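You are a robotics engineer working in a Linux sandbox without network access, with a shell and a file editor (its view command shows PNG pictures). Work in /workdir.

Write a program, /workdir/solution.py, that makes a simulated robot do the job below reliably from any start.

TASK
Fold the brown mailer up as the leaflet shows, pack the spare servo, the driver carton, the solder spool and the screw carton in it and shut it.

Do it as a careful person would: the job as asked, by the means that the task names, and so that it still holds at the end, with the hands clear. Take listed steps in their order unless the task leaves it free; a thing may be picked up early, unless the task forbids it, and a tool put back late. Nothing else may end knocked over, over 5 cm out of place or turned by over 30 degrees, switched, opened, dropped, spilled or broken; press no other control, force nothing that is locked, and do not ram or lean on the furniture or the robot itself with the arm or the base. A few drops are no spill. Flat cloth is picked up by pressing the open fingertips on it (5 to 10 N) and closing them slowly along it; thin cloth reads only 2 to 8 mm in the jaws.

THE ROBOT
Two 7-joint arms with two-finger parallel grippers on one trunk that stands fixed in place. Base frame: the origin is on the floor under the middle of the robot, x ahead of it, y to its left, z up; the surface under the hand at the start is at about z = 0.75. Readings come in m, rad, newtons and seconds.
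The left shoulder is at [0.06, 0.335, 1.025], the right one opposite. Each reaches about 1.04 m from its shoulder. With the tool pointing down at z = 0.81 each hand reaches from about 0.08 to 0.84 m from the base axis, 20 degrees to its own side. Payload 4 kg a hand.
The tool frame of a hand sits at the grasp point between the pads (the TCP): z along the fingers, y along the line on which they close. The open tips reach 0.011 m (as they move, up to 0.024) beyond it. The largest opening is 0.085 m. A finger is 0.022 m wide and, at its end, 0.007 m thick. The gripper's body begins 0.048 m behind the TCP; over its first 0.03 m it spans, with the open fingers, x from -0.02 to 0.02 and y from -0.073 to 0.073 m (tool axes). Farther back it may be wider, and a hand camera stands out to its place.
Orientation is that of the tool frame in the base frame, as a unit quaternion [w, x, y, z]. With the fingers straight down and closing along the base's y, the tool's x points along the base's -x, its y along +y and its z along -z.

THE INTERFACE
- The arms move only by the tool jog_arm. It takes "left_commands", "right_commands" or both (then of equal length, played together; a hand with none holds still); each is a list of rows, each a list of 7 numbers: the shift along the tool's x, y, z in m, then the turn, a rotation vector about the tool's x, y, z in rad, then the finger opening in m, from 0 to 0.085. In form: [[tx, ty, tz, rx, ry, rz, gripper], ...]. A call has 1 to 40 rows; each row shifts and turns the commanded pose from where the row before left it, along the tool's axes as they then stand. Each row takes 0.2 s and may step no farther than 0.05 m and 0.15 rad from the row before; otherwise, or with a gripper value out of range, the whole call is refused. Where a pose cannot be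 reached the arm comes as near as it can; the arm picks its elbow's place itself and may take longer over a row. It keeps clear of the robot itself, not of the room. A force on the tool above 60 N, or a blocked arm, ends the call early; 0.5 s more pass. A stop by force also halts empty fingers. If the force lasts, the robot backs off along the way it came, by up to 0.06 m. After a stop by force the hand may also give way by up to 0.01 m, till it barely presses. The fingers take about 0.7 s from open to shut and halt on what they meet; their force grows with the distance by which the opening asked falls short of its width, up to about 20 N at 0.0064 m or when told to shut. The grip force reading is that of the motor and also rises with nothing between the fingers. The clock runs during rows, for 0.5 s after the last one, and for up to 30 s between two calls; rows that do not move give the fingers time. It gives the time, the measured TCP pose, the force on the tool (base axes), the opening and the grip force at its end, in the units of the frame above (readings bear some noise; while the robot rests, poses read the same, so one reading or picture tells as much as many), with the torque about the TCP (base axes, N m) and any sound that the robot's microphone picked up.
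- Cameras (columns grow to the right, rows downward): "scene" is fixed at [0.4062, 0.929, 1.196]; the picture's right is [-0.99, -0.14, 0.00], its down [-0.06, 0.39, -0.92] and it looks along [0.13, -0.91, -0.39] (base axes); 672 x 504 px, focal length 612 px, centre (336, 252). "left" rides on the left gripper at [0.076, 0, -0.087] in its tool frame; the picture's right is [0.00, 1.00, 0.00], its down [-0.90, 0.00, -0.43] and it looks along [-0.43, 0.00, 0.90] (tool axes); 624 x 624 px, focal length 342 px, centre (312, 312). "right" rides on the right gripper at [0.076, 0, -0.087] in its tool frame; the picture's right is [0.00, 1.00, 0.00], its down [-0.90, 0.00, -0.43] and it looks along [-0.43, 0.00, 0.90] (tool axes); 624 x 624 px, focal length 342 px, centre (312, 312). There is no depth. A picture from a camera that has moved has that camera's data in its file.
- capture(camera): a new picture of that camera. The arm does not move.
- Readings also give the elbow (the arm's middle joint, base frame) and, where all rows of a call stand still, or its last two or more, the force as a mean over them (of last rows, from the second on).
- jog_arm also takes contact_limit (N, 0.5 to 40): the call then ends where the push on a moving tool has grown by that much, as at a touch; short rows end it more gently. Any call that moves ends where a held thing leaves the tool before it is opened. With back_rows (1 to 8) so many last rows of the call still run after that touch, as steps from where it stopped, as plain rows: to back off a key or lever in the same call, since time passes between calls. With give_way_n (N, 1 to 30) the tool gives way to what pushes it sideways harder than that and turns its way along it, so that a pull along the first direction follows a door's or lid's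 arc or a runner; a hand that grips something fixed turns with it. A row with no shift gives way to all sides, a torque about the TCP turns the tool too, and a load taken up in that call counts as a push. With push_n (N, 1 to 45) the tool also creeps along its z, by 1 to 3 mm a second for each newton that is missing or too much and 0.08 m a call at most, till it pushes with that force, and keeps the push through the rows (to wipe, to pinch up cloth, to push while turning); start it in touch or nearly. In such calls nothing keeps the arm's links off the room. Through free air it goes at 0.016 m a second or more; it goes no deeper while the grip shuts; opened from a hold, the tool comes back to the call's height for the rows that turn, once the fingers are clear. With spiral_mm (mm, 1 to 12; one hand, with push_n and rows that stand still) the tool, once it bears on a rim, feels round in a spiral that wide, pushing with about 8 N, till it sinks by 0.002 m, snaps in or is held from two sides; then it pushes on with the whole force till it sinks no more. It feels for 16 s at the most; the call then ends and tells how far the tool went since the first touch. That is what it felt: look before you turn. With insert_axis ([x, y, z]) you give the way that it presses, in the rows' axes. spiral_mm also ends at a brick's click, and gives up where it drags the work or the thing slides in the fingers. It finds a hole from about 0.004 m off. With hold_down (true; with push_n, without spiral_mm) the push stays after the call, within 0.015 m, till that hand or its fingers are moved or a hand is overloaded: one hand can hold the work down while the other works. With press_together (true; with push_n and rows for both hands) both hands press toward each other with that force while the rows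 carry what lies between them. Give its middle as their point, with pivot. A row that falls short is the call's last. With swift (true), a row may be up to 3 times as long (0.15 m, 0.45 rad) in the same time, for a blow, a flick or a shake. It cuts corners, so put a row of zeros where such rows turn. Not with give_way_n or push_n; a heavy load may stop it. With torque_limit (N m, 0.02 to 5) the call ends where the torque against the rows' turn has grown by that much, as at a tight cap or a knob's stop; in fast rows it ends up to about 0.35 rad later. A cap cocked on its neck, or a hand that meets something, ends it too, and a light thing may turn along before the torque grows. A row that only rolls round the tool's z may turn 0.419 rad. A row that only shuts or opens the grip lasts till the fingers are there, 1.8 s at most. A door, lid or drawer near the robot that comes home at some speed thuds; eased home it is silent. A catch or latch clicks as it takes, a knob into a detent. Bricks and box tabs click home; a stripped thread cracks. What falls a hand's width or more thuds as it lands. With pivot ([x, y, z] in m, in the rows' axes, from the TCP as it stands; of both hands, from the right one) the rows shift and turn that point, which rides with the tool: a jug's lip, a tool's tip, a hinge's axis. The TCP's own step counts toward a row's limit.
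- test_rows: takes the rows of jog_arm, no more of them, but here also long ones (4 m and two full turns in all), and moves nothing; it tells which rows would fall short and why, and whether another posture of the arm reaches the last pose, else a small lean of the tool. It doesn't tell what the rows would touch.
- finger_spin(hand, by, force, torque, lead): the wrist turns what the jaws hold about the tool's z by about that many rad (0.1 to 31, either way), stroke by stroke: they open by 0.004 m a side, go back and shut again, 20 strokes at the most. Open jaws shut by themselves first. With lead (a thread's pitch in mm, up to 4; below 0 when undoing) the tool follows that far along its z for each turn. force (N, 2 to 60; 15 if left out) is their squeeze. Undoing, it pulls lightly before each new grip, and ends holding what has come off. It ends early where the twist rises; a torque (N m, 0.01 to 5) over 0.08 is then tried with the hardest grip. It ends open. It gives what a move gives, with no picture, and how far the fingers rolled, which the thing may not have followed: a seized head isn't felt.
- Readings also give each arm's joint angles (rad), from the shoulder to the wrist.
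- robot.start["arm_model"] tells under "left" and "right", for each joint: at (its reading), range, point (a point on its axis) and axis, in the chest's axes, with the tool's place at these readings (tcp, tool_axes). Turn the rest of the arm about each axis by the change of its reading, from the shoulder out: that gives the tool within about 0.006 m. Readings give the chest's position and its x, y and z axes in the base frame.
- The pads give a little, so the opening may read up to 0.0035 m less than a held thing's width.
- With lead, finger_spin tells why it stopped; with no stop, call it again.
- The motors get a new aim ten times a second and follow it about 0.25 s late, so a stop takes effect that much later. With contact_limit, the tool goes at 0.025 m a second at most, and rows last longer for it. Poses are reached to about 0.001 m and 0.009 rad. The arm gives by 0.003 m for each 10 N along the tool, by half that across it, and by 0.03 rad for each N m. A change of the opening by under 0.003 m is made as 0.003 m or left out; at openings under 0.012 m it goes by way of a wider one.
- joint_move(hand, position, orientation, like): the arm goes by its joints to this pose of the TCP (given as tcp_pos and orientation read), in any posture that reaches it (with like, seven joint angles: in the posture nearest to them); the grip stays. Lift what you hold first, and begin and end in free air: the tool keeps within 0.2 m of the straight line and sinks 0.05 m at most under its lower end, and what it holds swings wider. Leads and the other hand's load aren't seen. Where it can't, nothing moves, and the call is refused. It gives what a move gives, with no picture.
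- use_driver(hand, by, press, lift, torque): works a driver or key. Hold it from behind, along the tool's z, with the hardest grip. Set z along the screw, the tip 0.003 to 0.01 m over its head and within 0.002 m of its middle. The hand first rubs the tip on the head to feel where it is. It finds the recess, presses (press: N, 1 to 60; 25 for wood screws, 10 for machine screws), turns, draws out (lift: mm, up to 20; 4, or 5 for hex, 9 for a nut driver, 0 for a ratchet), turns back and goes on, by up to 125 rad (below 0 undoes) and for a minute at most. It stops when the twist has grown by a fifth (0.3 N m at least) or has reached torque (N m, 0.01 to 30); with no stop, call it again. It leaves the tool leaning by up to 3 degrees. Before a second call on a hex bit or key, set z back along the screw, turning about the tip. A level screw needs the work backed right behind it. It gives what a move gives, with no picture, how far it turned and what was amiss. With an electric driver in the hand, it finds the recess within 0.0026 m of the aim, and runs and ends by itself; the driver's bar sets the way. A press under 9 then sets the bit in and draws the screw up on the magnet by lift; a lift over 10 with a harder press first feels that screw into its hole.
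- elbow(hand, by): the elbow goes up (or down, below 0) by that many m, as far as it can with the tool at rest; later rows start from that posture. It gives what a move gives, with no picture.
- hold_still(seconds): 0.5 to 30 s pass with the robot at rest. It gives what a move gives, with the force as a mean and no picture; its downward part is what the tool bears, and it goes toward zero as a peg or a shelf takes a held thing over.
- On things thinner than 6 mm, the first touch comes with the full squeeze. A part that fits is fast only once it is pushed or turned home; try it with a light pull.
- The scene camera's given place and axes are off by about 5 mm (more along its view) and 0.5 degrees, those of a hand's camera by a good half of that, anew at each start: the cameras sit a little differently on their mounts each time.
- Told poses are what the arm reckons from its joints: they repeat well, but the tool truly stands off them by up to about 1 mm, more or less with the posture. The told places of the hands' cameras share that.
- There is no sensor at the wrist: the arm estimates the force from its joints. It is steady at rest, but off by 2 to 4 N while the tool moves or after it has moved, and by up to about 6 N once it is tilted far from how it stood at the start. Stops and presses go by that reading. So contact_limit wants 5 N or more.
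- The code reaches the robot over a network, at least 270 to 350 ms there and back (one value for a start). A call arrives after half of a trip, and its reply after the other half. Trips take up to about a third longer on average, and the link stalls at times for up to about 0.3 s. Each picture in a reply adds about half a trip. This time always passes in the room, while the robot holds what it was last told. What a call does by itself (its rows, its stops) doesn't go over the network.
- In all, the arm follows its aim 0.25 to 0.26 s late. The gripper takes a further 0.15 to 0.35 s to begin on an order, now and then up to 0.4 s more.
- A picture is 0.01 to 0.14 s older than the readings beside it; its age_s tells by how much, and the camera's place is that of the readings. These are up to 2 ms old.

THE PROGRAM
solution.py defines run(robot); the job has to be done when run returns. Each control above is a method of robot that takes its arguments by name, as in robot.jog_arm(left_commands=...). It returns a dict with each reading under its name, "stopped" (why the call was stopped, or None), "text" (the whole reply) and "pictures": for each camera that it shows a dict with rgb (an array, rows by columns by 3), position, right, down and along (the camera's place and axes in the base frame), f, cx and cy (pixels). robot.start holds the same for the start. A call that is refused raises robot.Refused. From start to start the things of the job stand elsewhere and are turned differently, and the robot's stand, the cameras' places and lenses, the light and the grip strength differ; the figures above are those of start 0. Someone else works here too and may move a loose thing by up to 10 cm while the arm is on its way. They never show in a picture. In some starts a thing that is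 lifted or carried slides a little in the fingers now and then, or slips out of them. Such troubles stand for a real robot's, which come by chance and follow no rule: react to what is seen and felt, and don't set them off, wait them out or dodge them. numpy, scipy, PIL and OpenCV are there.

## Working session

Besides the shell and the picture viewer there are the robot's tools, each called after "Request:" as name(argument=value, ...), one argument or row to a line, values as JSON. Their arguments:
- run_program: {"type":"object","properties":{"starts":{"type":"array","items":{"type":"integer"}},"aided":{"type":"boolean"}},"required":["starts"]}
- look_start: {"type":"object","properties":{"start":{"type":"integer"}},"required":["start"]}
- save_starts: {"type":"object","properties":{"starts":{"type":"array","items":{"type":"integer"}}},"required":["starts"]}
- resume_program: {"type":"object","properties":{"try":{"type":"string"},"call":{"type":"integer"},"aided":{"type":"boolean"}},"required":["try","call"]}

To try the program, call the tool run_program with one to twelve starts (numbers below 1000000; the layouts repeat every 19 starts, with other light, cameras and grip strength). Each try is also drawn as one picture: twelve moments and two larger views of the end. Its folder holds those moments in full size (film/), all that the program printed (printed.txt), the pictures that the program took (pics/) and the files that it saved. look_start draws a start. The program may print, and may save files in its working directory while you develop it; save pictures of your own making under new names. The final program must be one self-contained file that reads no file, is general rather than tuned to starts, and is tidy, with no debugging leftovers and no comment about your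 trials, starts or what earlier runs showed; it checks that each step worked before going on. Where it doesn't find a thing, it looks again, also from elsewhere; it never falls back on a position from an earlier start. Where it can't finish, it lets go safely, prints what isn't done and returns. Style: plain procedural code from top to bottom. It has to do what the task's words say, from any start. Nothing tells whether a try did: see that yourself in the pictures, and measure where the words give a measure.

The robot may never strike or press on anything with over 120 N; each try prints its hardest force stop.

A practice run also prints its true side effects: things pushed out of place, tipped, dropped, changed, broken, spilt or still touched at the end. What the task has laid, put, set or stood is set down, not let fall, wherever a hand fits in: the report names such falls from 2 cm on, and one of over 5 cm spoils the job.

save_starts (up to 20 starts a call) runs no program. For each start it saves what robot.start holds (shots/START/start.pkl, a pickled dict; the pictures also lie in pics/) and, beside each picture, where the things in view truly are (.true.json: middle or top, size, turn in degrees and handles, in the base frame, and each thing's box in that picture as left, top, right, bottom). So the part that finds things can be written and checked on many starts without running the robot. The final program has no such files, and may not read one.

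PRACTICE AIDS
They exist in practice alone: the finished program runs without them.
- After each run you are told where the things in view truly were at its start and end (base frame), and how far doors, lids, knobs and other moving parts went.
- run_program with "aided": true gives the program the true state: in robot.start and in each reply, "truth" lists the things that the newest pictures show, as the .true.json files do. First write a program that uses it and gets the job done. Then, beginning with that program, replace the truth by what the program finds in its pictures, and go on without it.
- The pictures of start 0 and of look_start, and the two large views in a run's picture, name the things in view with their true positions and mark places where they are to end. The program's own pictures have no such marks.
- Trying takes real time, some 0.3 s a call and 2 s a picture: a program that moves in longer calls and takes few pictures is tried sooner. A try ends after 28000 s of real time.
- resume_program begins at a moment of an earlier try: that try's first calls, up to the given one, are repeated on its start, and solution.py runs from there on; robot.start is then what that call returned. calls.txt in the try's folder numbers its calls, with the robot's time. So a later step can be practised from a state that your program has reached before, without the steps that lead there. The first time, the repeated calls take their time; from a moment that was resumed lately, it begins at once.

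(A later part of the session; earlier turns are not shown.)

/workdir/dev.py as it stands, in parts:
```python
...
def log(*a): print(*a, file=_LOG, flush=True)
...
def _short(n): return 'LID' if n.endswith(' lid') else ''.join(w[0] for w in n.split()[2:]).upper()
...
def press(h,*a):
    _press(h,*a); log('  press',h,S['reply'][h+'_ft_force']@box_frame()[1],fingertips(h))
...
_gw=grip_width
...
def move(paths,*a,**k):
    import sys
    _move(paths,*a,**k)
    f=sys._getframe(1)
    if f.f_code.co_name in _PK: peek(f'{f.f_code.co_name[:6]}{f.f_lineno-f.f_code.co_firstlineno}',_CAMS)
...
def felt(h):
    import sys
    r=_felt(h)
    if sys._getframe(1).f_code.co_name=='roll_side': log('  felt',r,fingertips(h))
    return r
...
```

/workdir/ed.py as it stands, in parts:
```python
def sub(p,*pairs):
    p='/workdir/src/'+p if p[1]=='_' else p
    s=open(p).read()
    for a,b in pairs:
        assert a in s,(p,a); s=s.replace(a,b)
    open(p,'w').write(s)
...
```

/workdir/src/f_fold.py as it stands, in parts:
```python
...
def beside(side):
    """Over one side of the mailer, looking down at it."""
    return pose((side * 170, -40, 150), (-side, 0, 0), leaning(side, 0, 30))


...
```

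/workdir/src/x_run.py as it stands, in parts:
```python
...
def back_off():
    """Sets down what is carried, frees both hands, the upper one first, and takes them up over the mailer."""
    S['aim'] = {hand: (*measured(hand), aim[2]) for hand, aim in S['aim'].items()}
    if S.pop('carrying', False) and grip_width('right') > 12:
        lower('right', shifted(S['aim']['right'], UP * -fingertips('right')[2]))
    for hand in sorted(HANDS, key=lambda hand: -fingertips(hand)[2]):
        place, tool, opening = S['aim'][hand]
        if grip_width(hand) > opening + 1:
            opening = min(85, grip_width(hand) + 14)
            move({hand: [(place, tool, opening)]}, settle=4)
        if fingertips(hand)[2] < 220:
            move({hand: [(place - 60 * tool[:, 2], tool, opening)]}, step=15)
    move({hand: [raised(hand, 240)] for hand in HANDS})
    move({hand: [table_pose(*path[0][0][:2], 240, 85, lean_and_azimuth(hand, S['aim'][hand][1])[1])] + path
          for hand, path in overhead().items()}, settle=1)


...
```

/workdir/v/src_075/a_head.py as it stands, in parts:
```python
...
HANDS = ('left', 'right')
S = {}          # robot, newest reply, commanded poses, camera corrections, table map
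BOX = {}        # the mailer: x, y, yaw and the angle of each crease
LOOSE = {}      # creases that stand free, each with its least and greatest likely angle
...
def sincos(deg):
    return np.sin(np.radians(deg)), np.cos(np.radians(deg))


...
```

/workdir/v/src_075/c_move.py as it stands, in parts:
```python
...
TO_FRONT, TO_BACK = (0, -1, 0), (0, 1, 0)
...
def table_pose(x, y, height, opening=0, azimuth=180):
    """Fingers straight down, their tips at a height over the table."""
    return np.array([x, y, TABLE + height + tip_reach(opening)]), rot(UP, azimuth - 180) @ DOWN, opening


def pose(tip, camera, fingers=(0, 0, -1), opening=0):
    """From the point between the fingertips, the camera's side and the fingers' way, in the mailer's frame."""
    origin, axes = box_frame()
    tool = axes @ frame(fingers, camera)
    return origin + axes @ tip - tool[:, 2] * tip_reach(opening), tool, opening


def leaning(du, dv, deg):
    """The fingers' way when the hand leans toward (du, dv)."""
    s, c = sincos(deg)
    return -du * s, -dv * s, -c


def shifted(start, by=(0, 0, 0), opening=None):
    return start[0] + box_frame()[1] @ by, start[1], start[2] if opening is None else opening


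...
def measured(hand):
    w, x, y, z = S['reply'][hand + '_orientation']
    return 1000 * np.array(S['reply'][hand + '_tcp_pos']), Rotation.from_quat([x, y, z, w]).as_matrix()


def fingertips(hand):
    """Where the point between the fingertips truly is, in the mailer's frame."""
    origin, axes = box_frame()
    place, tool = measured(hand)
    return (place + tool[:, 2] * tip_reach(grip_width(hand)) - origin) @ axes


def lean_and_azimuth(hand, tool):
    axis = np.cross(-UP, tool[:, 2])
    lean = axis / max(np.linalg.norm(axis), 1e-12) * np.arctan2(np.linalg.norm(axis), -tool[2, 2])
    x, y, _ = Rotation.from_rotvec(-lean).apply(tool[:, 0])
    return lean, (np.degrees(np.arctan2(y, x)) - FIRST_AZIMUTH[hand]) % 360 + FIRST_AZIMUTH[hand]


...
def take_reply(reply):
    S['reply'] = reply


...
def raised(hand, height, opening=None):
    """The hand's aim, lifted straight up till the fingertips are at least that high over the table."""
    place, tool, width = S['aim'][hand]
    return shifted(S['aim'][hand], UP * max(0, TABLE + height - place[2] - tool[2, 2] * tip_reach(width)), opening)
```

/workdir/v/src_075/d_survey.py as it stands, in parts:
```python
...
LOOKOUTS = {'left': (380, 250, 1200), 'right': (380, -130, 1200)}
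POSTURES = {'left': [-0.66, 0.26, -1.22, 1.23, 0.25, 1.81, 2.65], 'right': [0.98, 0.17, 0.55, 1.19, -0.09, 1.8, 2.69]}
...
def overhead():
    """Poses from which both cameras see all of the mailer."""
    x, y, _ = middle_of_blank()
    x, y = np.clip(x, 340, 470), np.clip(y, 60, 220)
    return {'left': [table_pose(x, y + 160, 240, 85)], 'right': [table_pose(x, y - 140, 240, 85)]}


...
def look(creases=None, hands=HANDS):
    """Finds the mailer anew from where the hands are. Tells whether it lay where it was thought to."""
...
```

```bash
cd /workdir && cat src/d_survey.py; cat mk.py; cat mkx.py; cat fin.py
```

```text
# ---------------------------------------------------------------- finding the mailer and the free room

LOOKOUTS = {'left': (380, 250, 1200), 'right': (380, -130, 1200)}
POSTURES = {'left': [-0.66, 0.26, -1.22, 1.23, 0.25, 1.81, 2.65], 'right': [0.98, 0.17, 0.55, 1.19, -0.09, 1.8, 2.69]}
MAP_X, MAP_Y = np.arange(0, 900, 3.0), np.arange(-480, 720, 3.0)
PLACE_SPREAD = {'x': 20, 'y': 20, 'yaw': 10}


def take_view(hand):
    return make_view(hand, S['robot'].capture(camera=hand)['pictures'][hand])


def middle_of_blank():
    origin, axes = box_frame()
    return origin + axes @ (0, 45, 0)


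def overhead():
    """Poses from which both cameras see all of the mailer."""
    x, y, _ = middle_of_blank()
    x, y = np.clip(x, 340, 470), np.clip(y, 60, 220)
    return {'left': [table_pose(x, y + 160, 240, 85)], 'right': [table_pose(x, y - 140, 240, 85)]}


def fit_mailer(views, creases):
    """Fits the mailer's place and the given creases (name: least and greatest angle) to the views."""
    refine(views, BOX, PLACE_SPREAD, reaches=(6, 3))
    for name, (low, high) in creases.items():
        now = np.clip(BOX[name], low, high)
        angles = np.r_[np.arange(now, low - 1, -4), np.arange(now + 4, high + 1, 4)]
        score = np.array([agreement(views, {**BOX, name: angle}) for angle in angles])
        BOX[name] = angles[np.argmax(score - 2 * np.abs(angles - now))]
    return refine(views, BOX, {**PLACE_SPREAD, **dict.fromkeys(creases, 10)})


def look(creases=None, hands=HANDS):
    """Finds the mailer anew from where the hands are. Tells whether it lay where it was thought to."""
    before = dict(BOX)
    for attempt in range(3):
        views = [mark_card(take_view(hand)) for hand in hands]
        fits = []
        for span, turn in ((0, 0), (36, 15), (132, 60 * (attempt + 1))):
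            BOX.update(before)
            if span:
                search(views, BOX, span, turn)
            fits.append((fit_mailer(views, {**LOOSE, **(creases or {})}), dict(BOX)))
            if fits[-1][0] > 0.75:
                break
        quality, best = max(fits, key=lambda fit: fit[0])
        if quality > 0.5:
            BOX.update(best)
            return np.hypot(BOX['x'] - before['x'], BOX['y'] - before['y']) + abs(wrap(BOX['yaw'] - before['yaw'])) < 8
        BOX.update(before)
        move({hand: [raised(hand, 200 + 40 * attempt)] for hand in hands}, settle=1)
    raise Trouble('the mailer cannot be made out')


def find_blank(views):
    """The flat blank is the largest patch of card colour."""
    card = sum(top_view(view, view['card'], MAP_X, MAP_Y) for view in views) > 0.6
    card = cv2.morphologyEx(np.uint8(card), cv2.MORPH_OPEN, np.ones((7, 7)))
    count, _, stats, centres = cv2.connectedComponentsWithStats(card)
    if count < 2:
        return False
    column, row = centres[1 + stats[1:, cv2.CC_STAT_AREA].argmax()].astype(int)
    BOX.update(x=MAP_X[row], y=MAP_Y[column], yaw=0)
    search(views, BOX, 84, 180)
    return refine(views, BOX, PLACE_SPREAD, reaches=(12, 6, 4)) > 0.25


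def views_all_round():
    """Pictures of the blank with each wrist turned three ways; they tell how the cameras sit."""
    x, y, _ = middle_of_blank()
    x, views = np.clip(x, 380, 460), []
    for hand, other, side, y in (('left', 'right', 1, np.clip(y, 120, 300)), ('right', 'left', -1, np.clip(y, 0, 110))):
        move({other: [table_pose(380, y - side * 320, 380, 85)]})
        for turn, height in ((0, 235), (90, 270), (180, 235)):
            move({hand: [table_pose(x, y, height, 85, 180 + side * turn)]}, settle=1)
            views.append(mark_card(take_view(hand)))
        move({hand: [table_pose(380, y + side * 260, 380, 85)]})
    return views


def steepness(view):
    light = cv2.GaussianBlur(np.log(view['rgb'] + 8), (0, 0), 1)
    return np.hypot(cv2.Sobel(light, -1, 1, 0), cv2.Sobel(light, -1, 0, 1)).max(2) / 8


def near_edge(views, blank):
    """The table's near edge is the last long line across the map before the blank's middle."""
    line, seen = 0, 0
    for view in views:
        counts = ~blank & (np.abs(MAP_Y - 60) < 420) & (top_view(view, view['rgb'], MAP_X, MAP_Y).max(2) > 0)
        line += np.where(counts, np.minimum(top_view(view, steepness(view), MAP_X, MAP_Y), 0.025), 0).sum(1)
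        seen += counts.sum(1)
    rows = np.flatnonzero((line > 0.018 * seen) & (seen > 40) & (MAP_X < BOX['x']))
    if len(rows) == 0:
        raise Trouble('the edge of the table was not found')
    return MAP_X[rows[-1]] - 6


def map_table(views):
    """Notes the table's near edge and how far each spot is from anything that stands on the table."""
    blank = np.zeros((len(MAP_X), len(MAP_Y)), np.uint8)
    for corners, _, _ in mailer_shape(BOX):
        cv2.fillPoly(blank, [np.int32(np.round((corners[:len(corners) // 2, 1::-1] - (MAP_Y[0], MAP_X[0])) / 3))], 1)
    blank = cv2.dilate(blank, cv2.getStructuringElement(cv2.MORPH_ELLIPSE, (9, 9))) > 0
    S['edge'] = near_edge(views[:2], blank)
    on_table = (MAP_X > S['edge'] + 12)[:, None]
    free, teal = blank | ~on_table, np.zeros_like(blank)
    for view in views:
        tint = view['warmth'] - S['table warmth'][view['hand']]
        plain = (steepness(view) < 0.02) & (tint > -0.08) & (tint < 0.12) & (view['hidden'] == 0)
        bare = np.uint8((top_view(view, np.float32(plain), MAP_X, MAP_Y) > 0.9) & on_table)
        _, parts = cv2.connectedComponents(cv2.morphologyEx(bare, cv2.MORPH_OPEN, np.ones((3, 3))), connectivity=4)
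        free |= np.isin(parts, parts[blank & (parts > 0)])
        teal |= (top_view(view, np.float32((tint < -0.4) & (view['hidden'] == 0)), MAP_X, MAP_Y) > 0.9) & on_table
    _, things, stats, _ = cv2.connectedComponentsWithStats(np.uint8(~free | (teal & blank)))
    taken = (things > 0) & (stats[things, cv2.CC_STAT_AREA] > 60)
    for shoulder in SHOULDERS.values():
        taken |= np.hypot(MAP_X[:, None] - shoulder[0], MAP_Y - shoulder[1]) < 70
    inside, outside = (cv2.distanceTransform(np.uint8(m), cv2.DIST_L2, 5) for m in (taken, ~taken))
    S['room'] = 3 * (outside - inside)


def room(points):
    """The distance from table points to the nearest thing that is in the way."""
    rows = np.clip(((points[..., 0] - MAP_X[0]) / 3 + 0.5).astype(int), 0, len(MAP_X) - 1)
    columns = np.clip(((points[..., 1] - MAP_Y[0]) / 3 + 0.5).astype(int), 0, len(MAP_Y) - 1)
    return S['room'][rows, columns]


def survey():
    for hand in HANDS:
        take_reply(S['robot'].joint_move(hand=hand, position=[c / 1000 for c in LOOKOUTS[hand]],
                                         orientation=[0, 0, 1, 0], like=POSTURES[hand]))
    S['aim'] = {hand: (*measured(hand), 85) for hand in HANDS}
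    for ahead in (0, 50, -40):
        move({hand: [(np.add(LOOKOUTS[hand], (ahead, 0, 0)), DOWN, 85)] for hand in HANDS}, settle=1)
        S['mounts'] = {hand: np.zeros(8) for hand in HANDS}
        views = [take_view(hand) for hand in HANDS]
        S['table warmth'] = {view['hand']: np.percentile(top_view(view, view['warmth'], MAP_X[100:205], MAP_Y[110:290]), 35)
                             for view in views}
        if not find_blank([mark_card(view) for view in views]):
            continue
        views += views_all_round()
        if refine(views, BOX, PLACE_SPREAD, reaches=(12, 5, 2.5, 2.5), calibrate=True) > 0.75:
            return map_table(views)
    raise Trouble('the flat mailer was not found')

"mk.py [last] | mk.py RUN:first:last ... : dev build (state chosen by the robot's time)"
import sys,glob,re
src=''.join(open(f).read() for f in sorted(glob.glob('src/[a-x]_*.py')))
last=99; states=[]
for a in sys.argv[1:]:
    if ':' not in a: last=int(a); continue
    run,first,l=a.split(':'); d=glob.glob(f'runs/{run}')[0]
    line=[x for x in open(f'{d}/log.txt') if x.startswith(f'#{first} ')][0]; print(d,line.strip())
    states.append((float(re.search(r't=(\d+)',line).group(1)),int(first),int(l),open(f'{d}/state{first}.txt').read()))
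open('solution.py','w').write(src+open('dev.py').read()+open('steps.py').read()+f'\nLAST={last}\nSTATES={states!r}\n')
compile(open('solution.py').read(),'s','exec')
"mkx.py RUN look_call step : experiment build; x.py defines exp()"
import sys,glob,pickle,base64,zlib,numpy as np
src=''.join(open(f).read() for f in sorted(glob.glob('src/[a-x]_*.py')))
d='runs/'+sys.argv[1]
st=open(f'{d}/state{sys.argv[2]}.txt').read()
open('solution.py','w').write(src+open('dev.py').read()+open('x.py').read()+f'''
STATE={st!r}
def run(robot):
    S.update(robot=_Robot(robot), reply=robot.start)
    s,b,_N[0]=pickle.loads(zlib.decompress(base64.b64decode(STATE))); LOOSE.update(s.pop('loose',{{}})); S.update(s); BOX.update(b); S['room']=S['room'].astype(np.float32)
    S['mounts']={{h:np.r_[m,0,0][:8] for h,m in S['mounts'].items()}}
    try: exp()
    except Exception as e: log('FAIL',traceback.format_exc()[-500:]); print('FAIL',e)
''')
compile(open('solution.py').read(),'s','exec')
import glob,re
s=''.join(open(f).read() for f in sorted(glob.glob('/workdir/src/[a-x]_*.py')))
s=re.sub(r'\n+# -{20,}',lambda m:'\n\n\n'+m.group().lstrip('\n'),s)
s=re.sub(r'\n{4,}','\n\n\n',s)
compile(s,'solution.py','exec'); open('/workdir/solution.py','w').write(s)
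```

```bash
cd /workdir && sed -n '200,232p' runs/077_start49/calls.txt | tr '\n' ';'; ls runs/077_start49/pics | sed -n '60,90p' | tr '\n' ' '; cat mont.py
```

```text
200 490.8 s jog_arm;201 492.6 s jog_arm;202 497.6 s jog_arm;203 501.0 s jog_arm;204 502.8 s jog_arm;205 507.2 s jog_arm;206 507.6 s capture;207 511.3 s jog_arm;208 513.1 s jog_arm;209 514.5 s jog_arm;210 516.1 s jog_arm;211 517.5 s jog_arm;212 518.8 s jog_arm;213 520.0 s jog_arm;214 521.2 s jog_arm;215 525.8 s jog_arm;216 527.0 s jog_arm;217 527.3 s capture;218 530.3 s jog_arm;219 534.7 s jog_arm;220 537.1 s jog_arm;221 539.3 s jog_arm;222 539.6 s capture;223 542.0 s jog_arm;224 546.2 s jog_arm;225 550.4 s jog_arm;226 554.0 s jog_arm;227 556.0 s jog_arm;228 556.2 s capture;229 560.0 s jog_arm;230 561.6 s jog_arm;231 561.9 s capture;232 562.4 s capture;160_left.png 161_right.json 161_right.png 167_right.json 167_right.png 178_right.json 178_right.png 182_left.json 182_left.png 183_right.json 183_right.png 185_left.json 185_left.png 186_right.json 186_right.png 191_left.json 191_left.png 208_left.json 208_left.png 216_left.json 216_left.png 219_left.json 219_left.png 220_right.json 220_right.png 222_left.json 222_left.png 223_right.json 223_right.png 229_right.json 229_right.png import sys
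from PIL import Image, ImageDraw
d=sys.argv[1]; ns=sys.argv[2:]; c=min(4,len(ns)); s=400
W=Image.new('RGB',(s*c,s*((len(ns)+c-1)//c)))
for i,n in enumerate(ns):
    m=Image.open(f'runs/{d}/pics/{n}.png').convert('RGB').resize((s,s)); ImageDraw.Draw(m).text((4,4),n,fill=(255,0,0)); W.paste(m,(s*(i%c),s*(i//c)))
W.save('t.png')
```

```bash
cd /workdir && ls runs/077_start49/pics/*.png | xargs -n1 basename | tr '\n' ' ' | cut -c500-1000; python3 - <<'E'
from PIL import Image
a=[Image.open(f'runs/077_start49/look{n}.jpg') for n in (205,216,221)]
W=Image.new('RGB',(1560,520))
for i,m in enumerate(a): W.paste(m.crop((100,100,520,520)).resize((520,520)),(520*i,0))
W.save('t.png')
E
```

```text
 191_left.png 208_left.png 216_left.png 219_left.png 220_right.png 222_left.png 223_right.png 229_right.png 246_right.png 258_right.png 263_right.png 270_right.png 273_left.png 274_right.png 276_left.png 277_right.png 283_right.png 298_right.png 313_right.png 330_right.png 331_scene.png 339_left.png 340_right.png 344_left.png 345_right.png 350_right.png 366_right.png 381_right.png 395_right.png 396_scene.png 404_left.png 405_right.png 409_left.png 410_right.png 415_right.png 430_right.png 445_rigTraceback (most recent call last):
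  File "<stdin>", line 2, in <module>
    fp = builtins.open(filename, "rb")
FileNotFoundError: [Errno 2] No such file or directory: 'runs/077_start49/look205.jpg'
```

View /workdir/t.png

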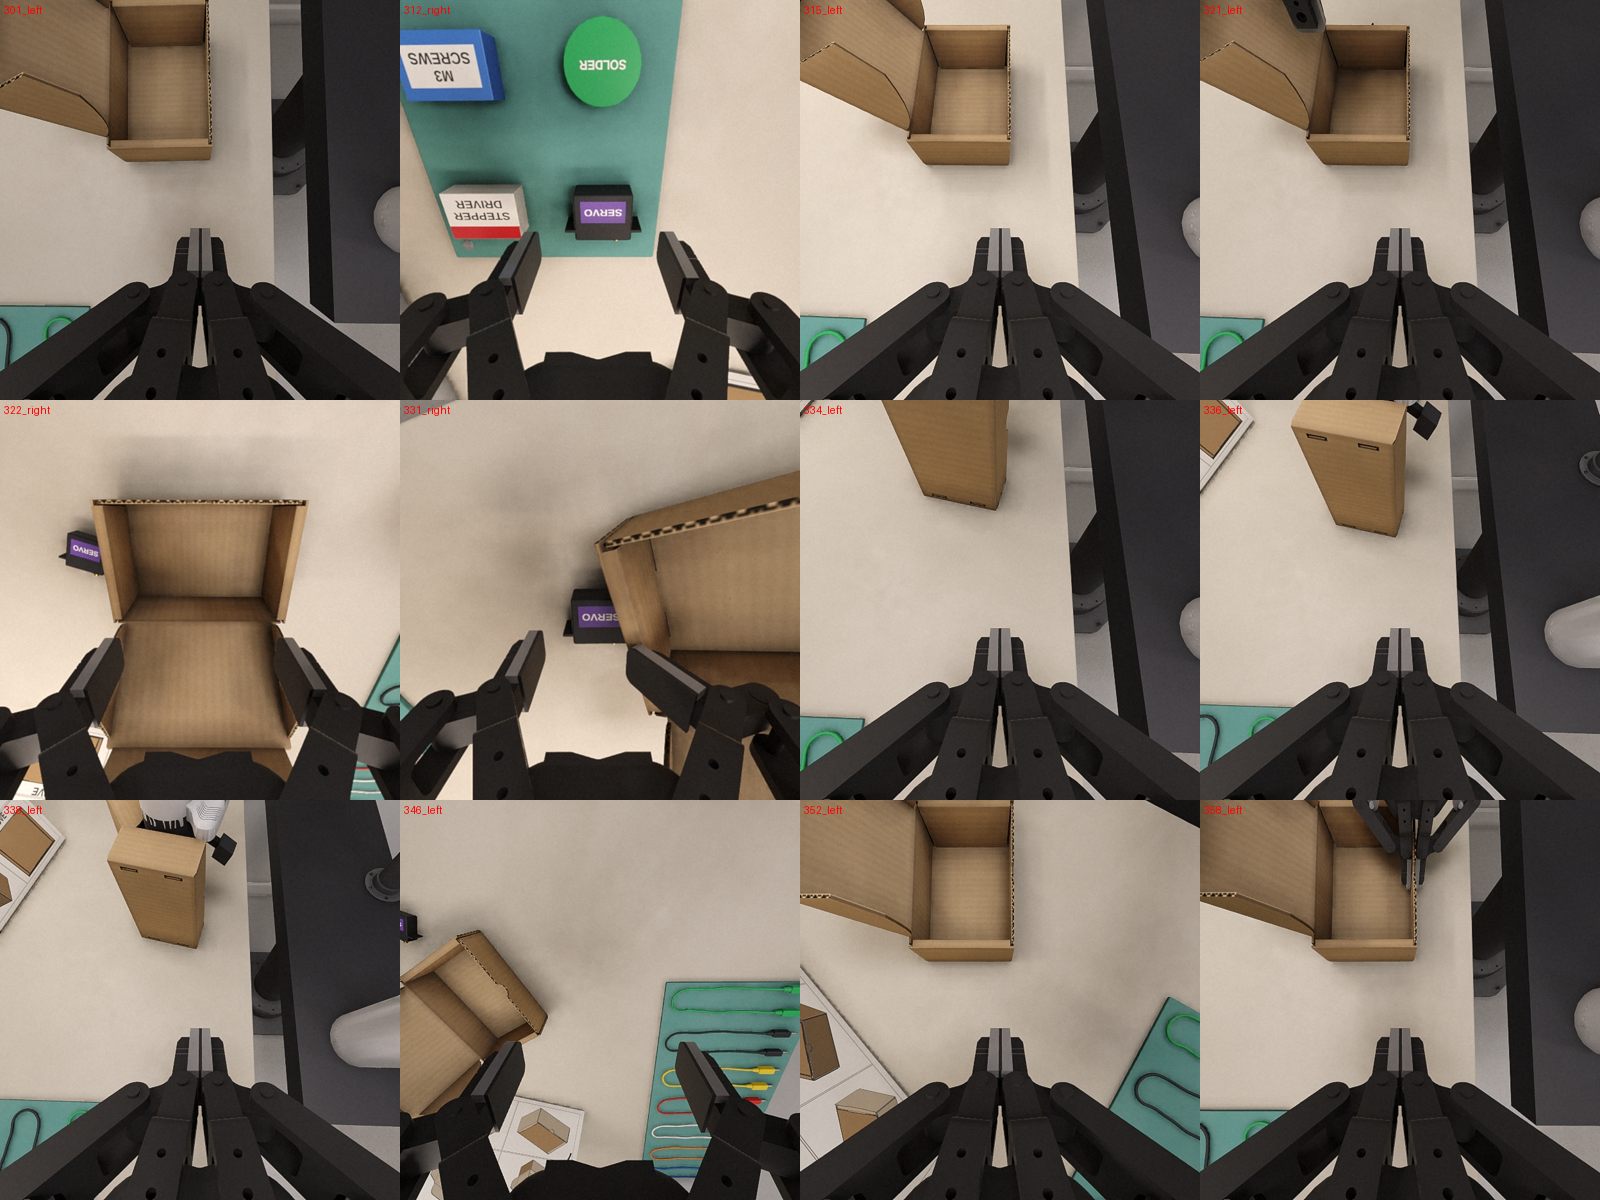

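```bash
cd /workdir && python3 - <<'E'
from PIL import Image
a=[Image.open(f'runs/077_start49/pics/{n}.png').convert('RGB') for n in ('246_right','258_right','263_right')]
W=Image.new('RGB',(1500,500))
for i,m in enumerate(a): W.paste(m.crop((100,0,520,420)).resize((500,500)),(500*i,0))
W.save('t.png')
E
```

```text
(no output)
```

View /workdir/t.png

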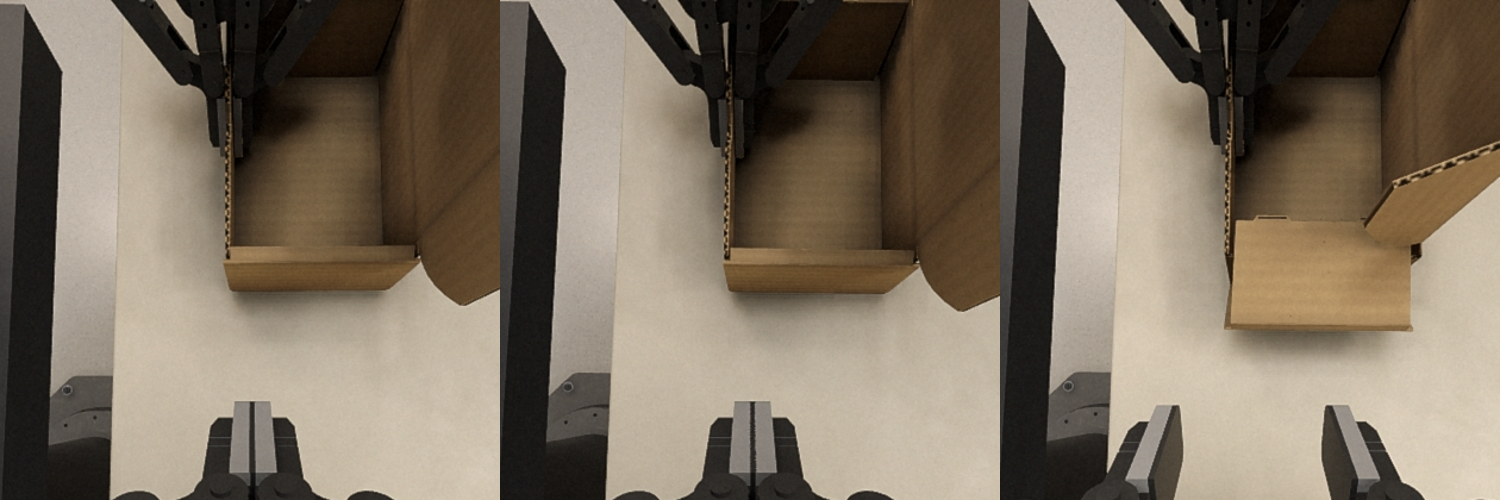

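```bash
cd /workdir && cat > e.py <<'E'
from ed import *
sub('d_survey.py',("""def survey():
    for hand in HANDS:
        take_reply(S['robot'].joint_move(hand=hand, position=[c / 1000 for c in LOOKOUTS[hand]],
                                         orientation=[0, 0, 1, 0], like=POSTURES[hand]))
    S['aim'] = {hand: (*measured(hand), 85) for hand in HANDS}
""","""def go_to_lookouts():
    \"\"\"Takes both arms high over the table, in postures from which they reach all the work.\"\"\"
    for hand in HANDS:
        take_reply(S['robot'].joint_move(hand=hand, position=[c / 1000 for c in LOOKOUTS[hand]],
                                         orientation=[0, 0, 1, 0], like=POSTURES[hand]))
    S['aim'] = {hand: (*measured(hand), 85) for hand in HANDS}


def survey():
    go_to_lookouts()
"""))
sub('x_run.py',("""    move({hand: [raised(hand, 240)] for hand in HANDS})
    move({hand: [table_pose(*path[0][0][:2], 240, 85, lean_and_azimuth(hand, S['aim'][hand][1])[1])] + path
          for hand, path in overhead().items()}, settle=1)
""","""    move({hand: [raised(hand, 280)] for hand in HANDS})
    go_to_lookouts()
    move(overhead(), settle=1)
"""))
E
python3 e.py
cat > x.py <<'E'
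def clicked(): return 'click' in S['reply']['text']
def exp():
    S['aim']={h:(*measured(h),0) for h in HANDS}
    BOX.update({'x':376,'y':318,'yaw':-89.3,'front':90,('outer',1):89,('top',1):80,('inner',1):100})
    LOOSE['outer',1]=(42,90)
    log([k for k in S['reply']])
    look(hands=['right']); side=1; worker='right'
    def on_top(z, v=15, u=79):
        return pose((side * u, v, 58.5 + z), TO_FRONT, leaning(0, -1, 15))
    def show(t):
        S['robot'].capture(camera='right'); S['robot'].capture(camera='left'); S['robot'].capture(camera='scene')
        log(t,{_short(n):round(t['now']) for n,t in _T.items() if 'now' in t and 'right' in n and 'wall' in n},felt('right'),fingertips('right'))
    show('start')
    move({worker: [on_top(50, -10)]})
    press(worker, on_top, 29); show('29')
    press(worker, on_top, 42); show('42')
    a=S['aim'][worker]
    for d in ((0,4,0),(0,-4,0),(3,0,0),(-3,0,0)):
        move({worker:[shifted(a,d)]},step=2,settle=1); show(str(d))
    move({worker: [on_top(15), on_top(40, -10), beside(side)]}, settle=1); show('end')
E
python3 mkx.py 077_start49 7
```

```text
(no output)
```

Request:
resume_program(
  try="077_start49",
  call=217,
  aided=true,
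)

```text
start 49: the program ran to its end; ended at 574 s after 45 calls; force stops 0; side effects: spares box front is still touched; picture: runs/078_start49/film.png
truly, at the start (base frame, m): brown mailer middle [0.367, 0.148, 0.751], turned -123.0 degrees; spare servo middle [0.514, -0.151, 0.766], turned -90.0 degrees; brown mailer inside top [0.37, 0.145, 0.753], turned -123.0 degrees; driver carton middle [0.514, -0.235, 0.764], turned -90.0 degrees; solder spool middle [0.424, -0.151, 0.765], turned -90.0 degrees; screw carton middle [0.424, -0.235, 0.764], turned -90.0 degrees; brown mailer left lid wing middle [0.556, 0.135, 0.751], turned to 0.0 degrees (shut 90.0, open 0.0); brown mailer lid middle [0.505, 0.057, 0.751], turned to -0.0 degrees (shut 90.0, open 0.0); brown mailer left back ear middle [0.492, 0.19, 0.751], turned to 0.0 degrees (shut 90.0, open 0.0); brown mailer back wall middle [0.437, 0.102, 0.751], turned to -0.0 degrees (shut 90.0, open 0.0); brown mailer tuck flap middle [0.57, 0.015, 0.751], turned to -0.0 degrees (shut 90.0, open 0.0); brown mailer right lid wing middle [0.454, -0.021, 0.751], turned to 0.0 degrees (shut 90.0, open 0.0); brown mailer left outer wall middle [0.429, 0.242, 0.751], turned to -0.0 degrees (shut 90.0, open 0.0); brown mailer left wall top middle [0.446, 0.269, 0.751], turned to 0.0 degrees (shut 90.0, open 0.0); picking board middle [0.469, -0.193, 0.753], turned -90.0 degrees; brown mailer right back ear middle [0.379, 0.016, 0.751], turned to 0.0 degrees (shut 90.0, open 0.0)
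truly, at the end (base frame, m): brown mailer middle [0.378, 0.319, 0.752], turned -90.0 degrees; spare servo middle [0.514, -0.151, 0.766], turned -90.0 degrees; brown mailer inside top [0.382, 0.319, 0.753], turned -90.0 degrees; brown mailer front wall middle [0.323, 0.319, 0.78], turned to 89.8 degrees (shut 90.0, open 0.0); brown mailer left front ear middle [0.347, 0.399, 0.779], turned to 89.5 degrees (shut 90.0, open 0.0); brown mailer left inner wall middle [0.377, 0.396, 0.781], turned to 86.5 degrees (shut 90.0, open 0.0); brown mailer left outer wall middle [0.377, 0.403, 0.781], turned to 89.5 degrees (shut 90.0, open 0.0); brown mailer left wall top middle [0.377, 0.399, 0.809], turned to 92.8 degrees (shut 90.0, open 0.0); brown mailer left back ear middle [0.408, 0.399, 0.779], turned to 89.5 degrees (shut 90.0, open 0.0); brown mailer right front ear middle [0.347, 0.239, 0.779], turned to 89.5 degrees (shut 90.0, open 0.0); brown mailer back wall middle [0.432, 0.319, 0.781], turned to 89.5 degrees (shut 90.0, open 0.0); brown mailer right inner wall middle [0.378, 0.244, 0.783], turned to 106.2 degrees (shut 90.0, open 0.0); brown mailer right outer wall middle [0.378, 0.236, 0.781], turned to 89.6 degrees (shut 90.0, open 0.0); brown mailer right wall top middle [0.378, 0.239, 0.811], turned to 69.8 degrees (shut 90.0, open 0.0); brown mailer right back ear middle [0.408, 0.239, 0.779], turned to 89.5 degrees (shut 90.0, open 0.0); brown mailer lid middle [0.431, 0.319, 0.862], turned to 0.9 degrees (shut 90.0, open 0.0)
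truly, parts that move: brown mailer left lid wing turns from 90 (shut) to 0 (open) degrees: 0 at the start, 0 to 9.2 on the way, 1.4 at the end; brown mailer lid turns from 90 (shut) to 0 (open) degrees: -0 at the start, -3.4 to 6.5 on the way, 0.9 at the end; brown mailer left back ear turns from 90 (shut) to 0 (open) degrees: 0 at the start, -54.2 to 147.6 on the way, 89.5 at the end; brown mailer back wall turns from 90 (shut) to 0 (open) degrees: -0 at the start, -0 to 154.9 on the way, 89.5 at the end; brown mailer tuck flap turns from 90 (shut) to 0 (open) degrees: -0 at the start, -32 to 90.2 on the way, 5.4 at the end; brown mailer right lid wing turns from 90 (shut) to 0 (open) degrees: 0 at the start, 0 to 0.2 on the way, 0.2 at the end; brown mailer left outer wall turns from 90 (shut) to 0 (open) degrees: -0 at the start, -0 to 90.5 on the way, 89.5 at the end; brown mailer left wall top turns from 90 (shut) to 0 (open) degrees: 0 at the start, 0 to 99.2 on the way, 92.8 at the end
```

```bash
cd /workdir; cat runs/078_start49/log.txt | cut -c1-400
```

```text
['stopped', 'text', 'time', 'left_tcp_pos', 'left_orientation', 'left_ft_force', 'left_wrist_torque', 'left_grip_width', 'left_finger_force', 'left_joint angles', 'left_elbow', 'right_tcp_pos', 'right_orientation', 'right_ft_force', 'right_wrist_torque', 'right_grip_width', 'right_finger_force', 'right_joint angles', 'right_elbow', 'chest position', 'chest axes', 'taken', 'truth', 'pictures', 'arm
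 look@183 q0.96 (376,319,-89) BW~89 LID~2 LOW~88 ROW~89 err 0.5,-2.1,0.8 | BW=90 FW=90 LBE=90 LFE=90 LIW=86 LOW=90 LWT=93 RFE=90 RIW=107 ROW=90
start {'RIW': 107, 'ROW': 90, 'RWT': 70} [-0.6  0.5  0. ] [169.  -39.  148.4]
  press right [ 1.3 -0.1 26.9] [78.6 14.8 65.1]
29 {'RIW': 106, 'ROW': 90, 'RWT': 70} [ 1.3 -0.1 26.9] [78.6 14.8 65.1]
  press right [ 1.9 -1.1 35.9] [78.5 15.2 65.1]
42 {'RIW': 106, 'ROW': 90, 'RWT': 70} [ 1.9 -1.1 35.9] [78.5 15.2 65.1]
(0, 4, 0) {'RIW': 106, 'ROW': 90, 'RWT': 70} [ 4.  -6.5 37.4] [78.3 15.2 65. ]
(0, -4, 0) {'RIW': 106, 'ROW': 90, 'RWT': 70} [ 0.8  4.1 34.8] [78.4 15.3 65.2]
(3, 0, 0) {'RIW': 105, 'ROW': 90, 'RWT': 71} [-0.2 -1.6 35. ] [78.9 15.2 65.2]
(-3, 0, 0) {'RIW': 106, 'ROW': 90, 'RWT': 70} [ 6.2 -3.6 37.4] [77.9 15.2 64.8]
end {'RIW': 106, 'ROW': 90, 'RWT': 70} [-2.2  0.7 -1.1] [169.6 -39.1 150.2]
```

```bash
cd /workdir && cat > x.py <<'E'
def exp():
    S['aim']={h:(*measured(h),0) for h in HANDS}
    BOX.update({'x':376,'y':318,'yaw':-89.3,'front':90,('outer',1):89,('top',1):80,('inner',1):100})
    LOOSE['outer',1]=(42,90)
    look(hands=['right']); side=1; worker='right'
    def on_top(z, v=15, u=79):
        return pose((side * u, v, 58.5 + z), TO_FRONT, leaning(0, -1, 15))
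    def at(out, z, lean, opening, across, along, v, nod):
        (s, c), (ns, nc) = sincos(lean), sincos(nod)
        return pose((side * (out + across * c - along * s), v, z - across * s - along * c),
                    TO_FRONT, (-side * s * nc, ns, -c * nc), opening)
    def astride(out, z, opening, lean=0, v=15, nod=15):
        return at(out, z, lean, opening, -opening / 2, 0, v, nod)
    def show(t):
        S['robot'].capture(camera='right'); S['robot'].capture(camera='left')
        log(t,{_short(n):round(t['now']) for n,t in _T.items() if 'now' in t and 'right' in n and ('wall' in n or 'ear' in n)},felt('right'),fingertips('right'),round(_gw('right'),1))
    move({worker: [astride(95, 95, 34, 0, -10), astride(95, 60, 34, 0, 5)]}); show('above')
    move({worker: [astride(95, 13, 34)]},step=10,settle=1); show('down')
    move({worker: [astride(85, 14, 18), astride(83, 15, 8), astride(79.5, 16, 0)]}, step=2, settle=8); show('pinched')
    move({worker: [astride(89, 16, 20)]}, step=5, settle=4); show('open')
    move({worker: [astride(90, 50, 22, 0, 5), astride(90, 95, 22, 0, -10)]}, step=20)
    move({worker: [on_top(50, -10)]})
    press(worker, on_top, 29); show('29')
    move({worker: [on_top(15), on_top(40, -10), beside(side)]}, settle=1); show('end')
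E
python3 mkx.py 077_start49 7
```

```text
(no output)
```

Request:
resume_program(
  try="077_start49",
  call=217,
  aided=true,
)

```text
start 49: the program ran to its end; ended at 572 s after 28 calls; force stops 0; side effects: spares box front is still touched; picture: runs/079_start49/film.png
truly, at the start (base frame, m): brown mailer middle [0.367, 0.148, 0.751], turned -123.0 degrees; spare servo middle [0.514, -0.151, 0.766], turned -90.0 degrees; brown mailer inside top [0.37, 0.145, 0.753], turned -123.0 degrees; driver carton middle [0.514, -0.235, 0.764], turned -90.0 degrees; solder spool middle [0.424, -0.151, 0.765], turned -90.0 degrees; screw carton middle [0.424, -0.235, 0.764], turned -90.0 degrees; brown mailer left lid wing middle [0.556, 0.135, 0.751], turned to 0.0 degrees (shut 90.0, open 0.0); brown mailer lid middle [0.505, 0.057, 0.751], turned to -0.0 degrees (shut 90.0, open 0.0); brown mailer left back ear middle [0.492, 0.19, 0.751], turned to 0.0 degrees (shut 90.0, open 0.0); brown mailer back wall middle [0.437, 0.102, 0.751], turned to -0.0 degrees (shut 90.0, open 0.0); brown mailer tuck flap middle [0.57, 0.015, 0.751], turned to -0.0 degrees (shut 90.0, open 0.0); brown mailer right lid wing middle [0.454, -0.021, 0.751], turned to 0.0 degrees (shut 90.0, open 0.0); brown mailer left outer wall middle [0.429, 0.242, 0.751], turned to -0.0 degrees (shut 90.0, open 0.0); brown mailer left wall top middle [0.446, 0.269, 0.751], turned to 0.0 degrees (shut 90.0, open 0.0); picking board middle [0.469, -0.193, 0.753], turned -90.0 degrees; brown mailer right back ear middle [0.379, 0.016, 0.751], turned to 0.0 degrees (shut 90.0, open 0.0)
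truly, at the end (base frame, m): brown mailer middle [0.377, 0.319, 0.752], turned -90.0 degrees; spare servo middle [0.514, -0.151, 0.766], turned -90.0 degrees; brown mailer inside top [0.381, 0.319, 0.753], turned -90.0 degrees; brown mailer front wall middle [0.323, 0.319, 0.78], turned to 90.0 degrees (shut 90.0, open 0.0); brown mailer left front ear middle [0.347, 0.399, 0.779], turned to 89.5 degrees (shut 90.0, open 0.0); brown mailer left inner wall middle [0.377, 0.395, 0.781], turned to 86.6 degrees (shut 90.0, open 0.0); brown mailer left outer wall middle [0.377, 0.402, 0.781], turned to 89.5 degrees (shut 90.0, open 0.0); brown mailer left wall top middle [0.377, 0.399, 0.809], turned to 92.7 degrees (shut 90.0, open 0.0); brown mailer left back ear middle [0.408, 0.399, 0.78], turned to 89.5 degrees (shut 90.0, open 0.0); brown mailer right front ear middle [0.347, 0.239, 0.779], turned to 89.5 degrees (shut 90.0, open 0.0); brown mailer back wall middle [0.432, 0.319, 0.781], turned to 89.5 degrees (shut 90.0, open 0.0); brown mailer right inner wall middle [0.377, 0.243, 0.783], turned to 107.7 degrees (shut 90.0, open 0.0); brown mailer right outer wall middle [0.378, 0.235, 0.781], turned to 89.8 degrees (shut 90.0, open 0.0); brown mailer right wall top middle [0.377, 0.239, 0.811], turned to 69.8 degrees (shut 90.0, open 0.0); brown mailer right back ear middle [0.408, 0.239, 0.78], turned to 89.5 degrees (shut 90.0, open 0.0); brown mailer lid middle [0.431, 0.319, 0.862], turned to 0.9 degrees (shut 90.0, open 0.0)
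truly, parts that move: brown mailer left lid wing turns from 90 (shut) to 0 (open) degrees: 0 at the start, 0 to 0 on the way, 0 at the end; brown mailer lid turns from 90 (shut) to 0 (open) degrees: -0 at the start, -0 to 1 on the way, 0.9 at the end; brown mailer left back ear turns from 90 (shut) to 0 (open) degrees: 0 at the start, 0 to 89.5 on the way, 89.5 at the end; brown mailer back wall turns from 90 (shut) to 0 (open) degrees: -0 at the start, -0 to 89.5 on the way, 89.5 at the end; brown mailer tuck flap turns from 90 (shut) to 0 (open) degrees: -0 at the start, -0 to -0 on the way, -0 at the end; brown mailer right lid wing turns from 90 (shut) to 0 (open) degrees: 0 at the start, 0 to 0.2 on the way, 0.2 at the end; brown mailer left outer wall turns from 90 (shut) to 0 (open) degrees: -0 at the start, -0 to 89.5 on the way, 89.5 at the end; brown mailer left wall top turns from 90 (shut) to 0 (open) degrees: 0 at the start, 0 to 92.8 on the way, 92.7 at the end
```

```bash
cd /workdir; cat runs/079_start49/log.txt | cut -c1-300
```

```text
 look@183 q0.94 (376,318,-89) BW~89 LID~2 LOW~88 ROW~89 err 0.7,-2.1,0.8 | BW=90 FW=90 LBE=90 LFE=90 LIW=86 LOW=90 LWT=93 RBE=90 RFE=90 RIW=107 ROW=90 RWT=70
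above {'RFE': 90, 'RIW': 107, 'ROW': 90, 'RWT': 70, 'RBE': 90} [ 0.3 -0.2 -0.8] [78.9  4.8 60.3] 34.9
down {'RFE': 90, 'RIW': 107, 'ROW': 90, 'RWT': 70, 'RBE': 90} [-2.  -1.  -0.6] [79.2 14.6 12.4] 34.9
pinched {'RFE': 90, 'RIW': 108, 'ROW': 90, 'RWT': 72, 'RBE': 90} [-3.4 -0.1 -1. ] [79.9 14.4 14.7] 9.7
open {'RFE': 90, 'RIW': 109, 'ROW': 90, 'RWT': 70, 'RBE': 90} [-0.5 -0.1 -1.4] [79.7 14.6 15.8] 19.6
  press right [ 2.  -0.3 26.8] [78.5 15.8 65.1]
29 {'RFE': 90, 'RIW': 108, 'ROW': 90, 'RWT': 70, 'RBE': 90} [ 2.  -0.3 26.8] [78.5 15.8 65.1] 0.0
end {'RFE': 90, 'RIW': 108, 'ROW': 90, 'RWT': 70, 'RBE': 90} [-1.5  1.2  0.1] [170.1 -39.5 149.8] 0.0
```

```bash
cd /workdir && ls runs/079_start49/pics/*.png | xargs -n1 basename | tr '\n' ' '; python3 - <<'E'
from PIL import Image
import glob
fs=sorted(glob.glob('runs/079_start49/pics/*_left.png'))[-6:]+sorted(glob.glob('runs/079_start49/pics/*_right.png'))[-6:-3]
fs=[fs[i] for i in (0,2,3,5,6,8)]
print(fs)
W=Image.new('RGB',(1500,1000))
for i,f in enumerate(fs): W.paste(Image.open(f).convert('RGB').resize((500,500)),(500*(i%3),500*(i//3)))
W.save('t.png')
E
```

```text
260_right.png 261_right.png 264_right.png 265_left.png 267_right.png 268_left.png 270_right.png 271_left.png 273_right.png 274_left.png 284_right.png 285_left.png 288_right.png 289_left.png ['runs/079_start49/pics/265_left.png', 'runs/079_start49/pics/271_left.png', 'runs/079_start49/pics/274_left.png', 'runs/079_start49/pics/289_left.png', 'runs/079_start49/pics/264_right.png', 'runs/079_start49/pics/270_right.png']
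```

View /workdir/t.png

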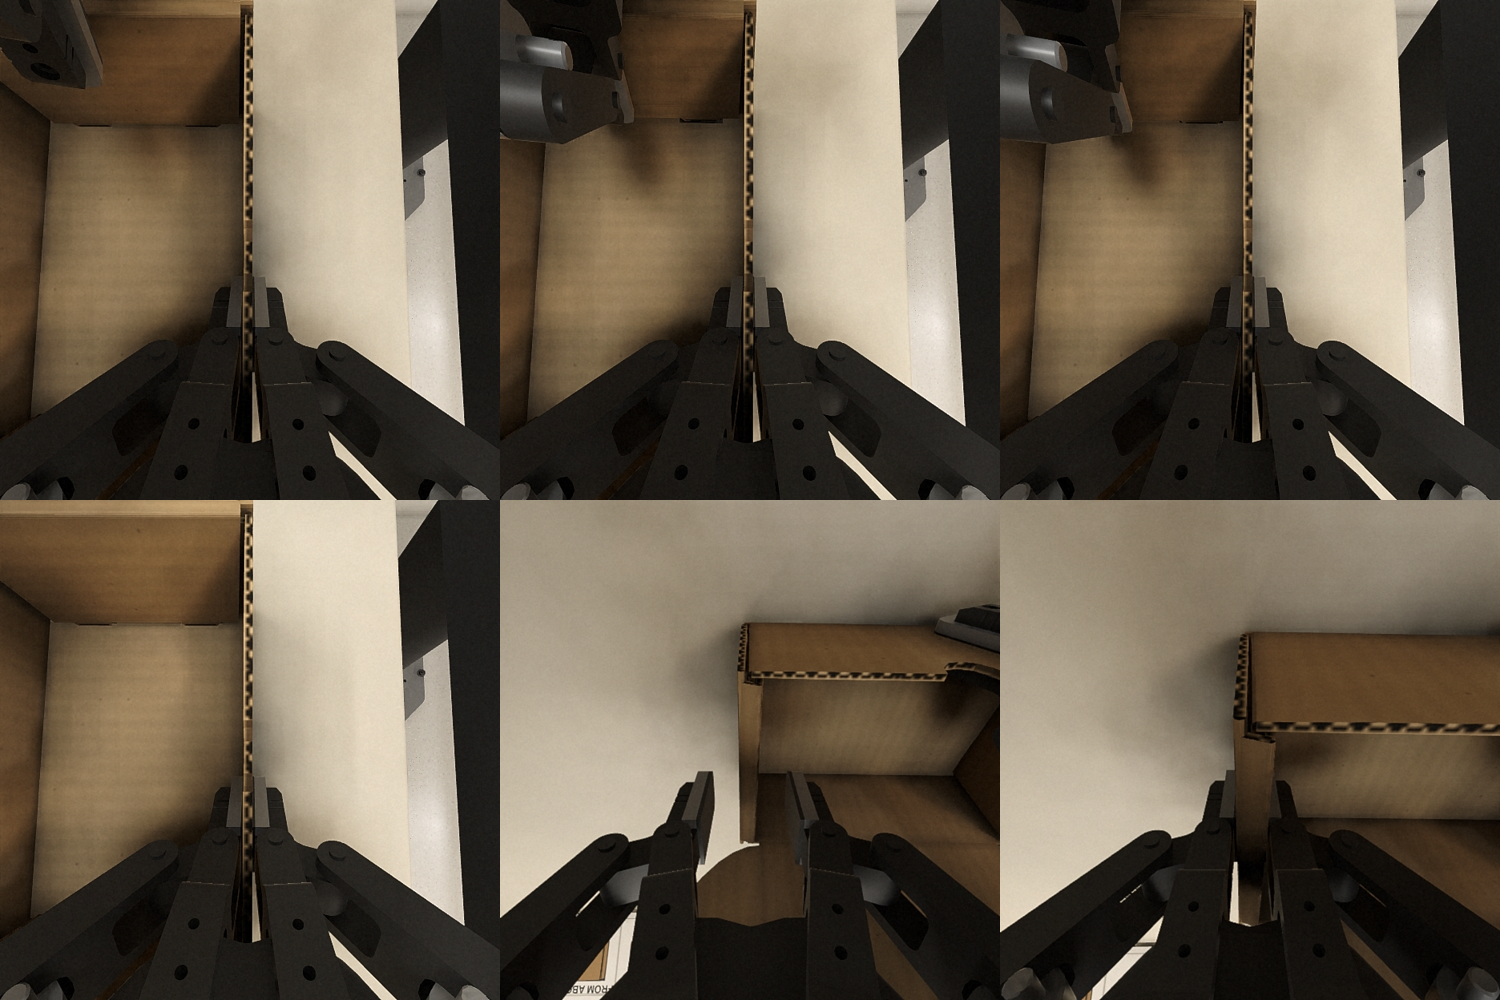

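```bash
cd /workdir && python3 - <<'E'
from PIL import Image
import numpy as np
W=Image.new('RGB',(1400,4*200))
for i,n in enumerate((265,271,274,289)):
    m=Image.open(f'runs/079_start49/pics/{n}_left.png').convert('RGB').crop((50,135,330,175))
    m=Image.fromarray(np.uint8(255*(np.array(m)/255)**0.6))
    W.paste(m.resize((1400,200),Image.BICUBIC),(0,200*i))
W.save('t.png')
E
```

```text
(no output)
```

View /workdir/t.png

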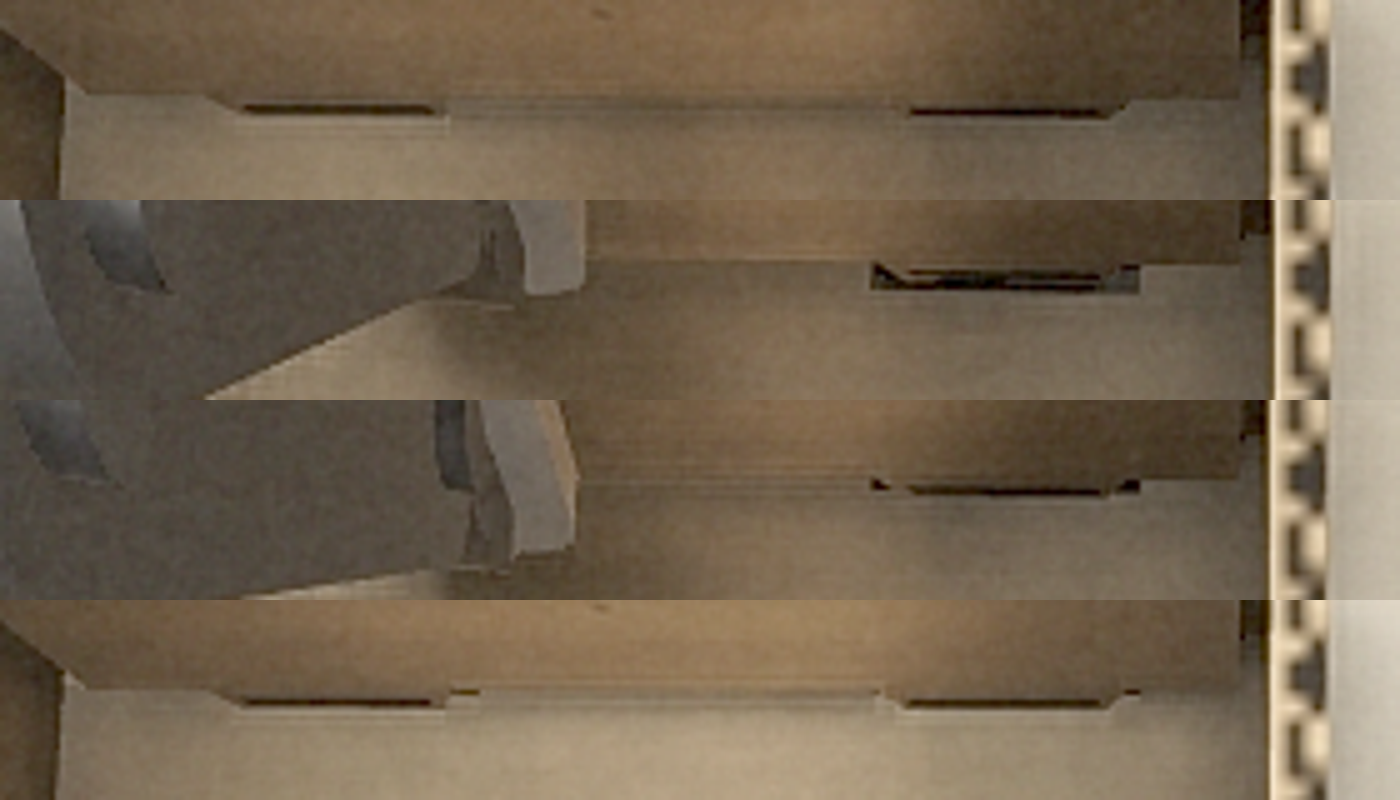

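```bash
cd /workdir && python3 - <<'E'
s=open('x.py').read()
s=s.replace("""    move({worker: [astride(89, 16, 20)]}, step=5, settle=4); show('open')""","""    move({worker: [astride(79.5, 12, 0)]}, step=2, settle=1); show('d12')
    move({worker: [astride(79.5, 8, 0)]}, step=2, settle=1); show('d8')
    move({worker: [astride(89, 12, 20)]}, step=5, settle=4); show('open')""")
s=s.replace("S['robot'].capture(camera='right'); S['robot'].capture(camera='left')","S['robot'].capture(camera='left')").replace("; show('above')","").replace("; show('down')","")
open('x.py','w').write(s)
E
python3 mkx.py 077_start49 7
```

```text
(no output)
```

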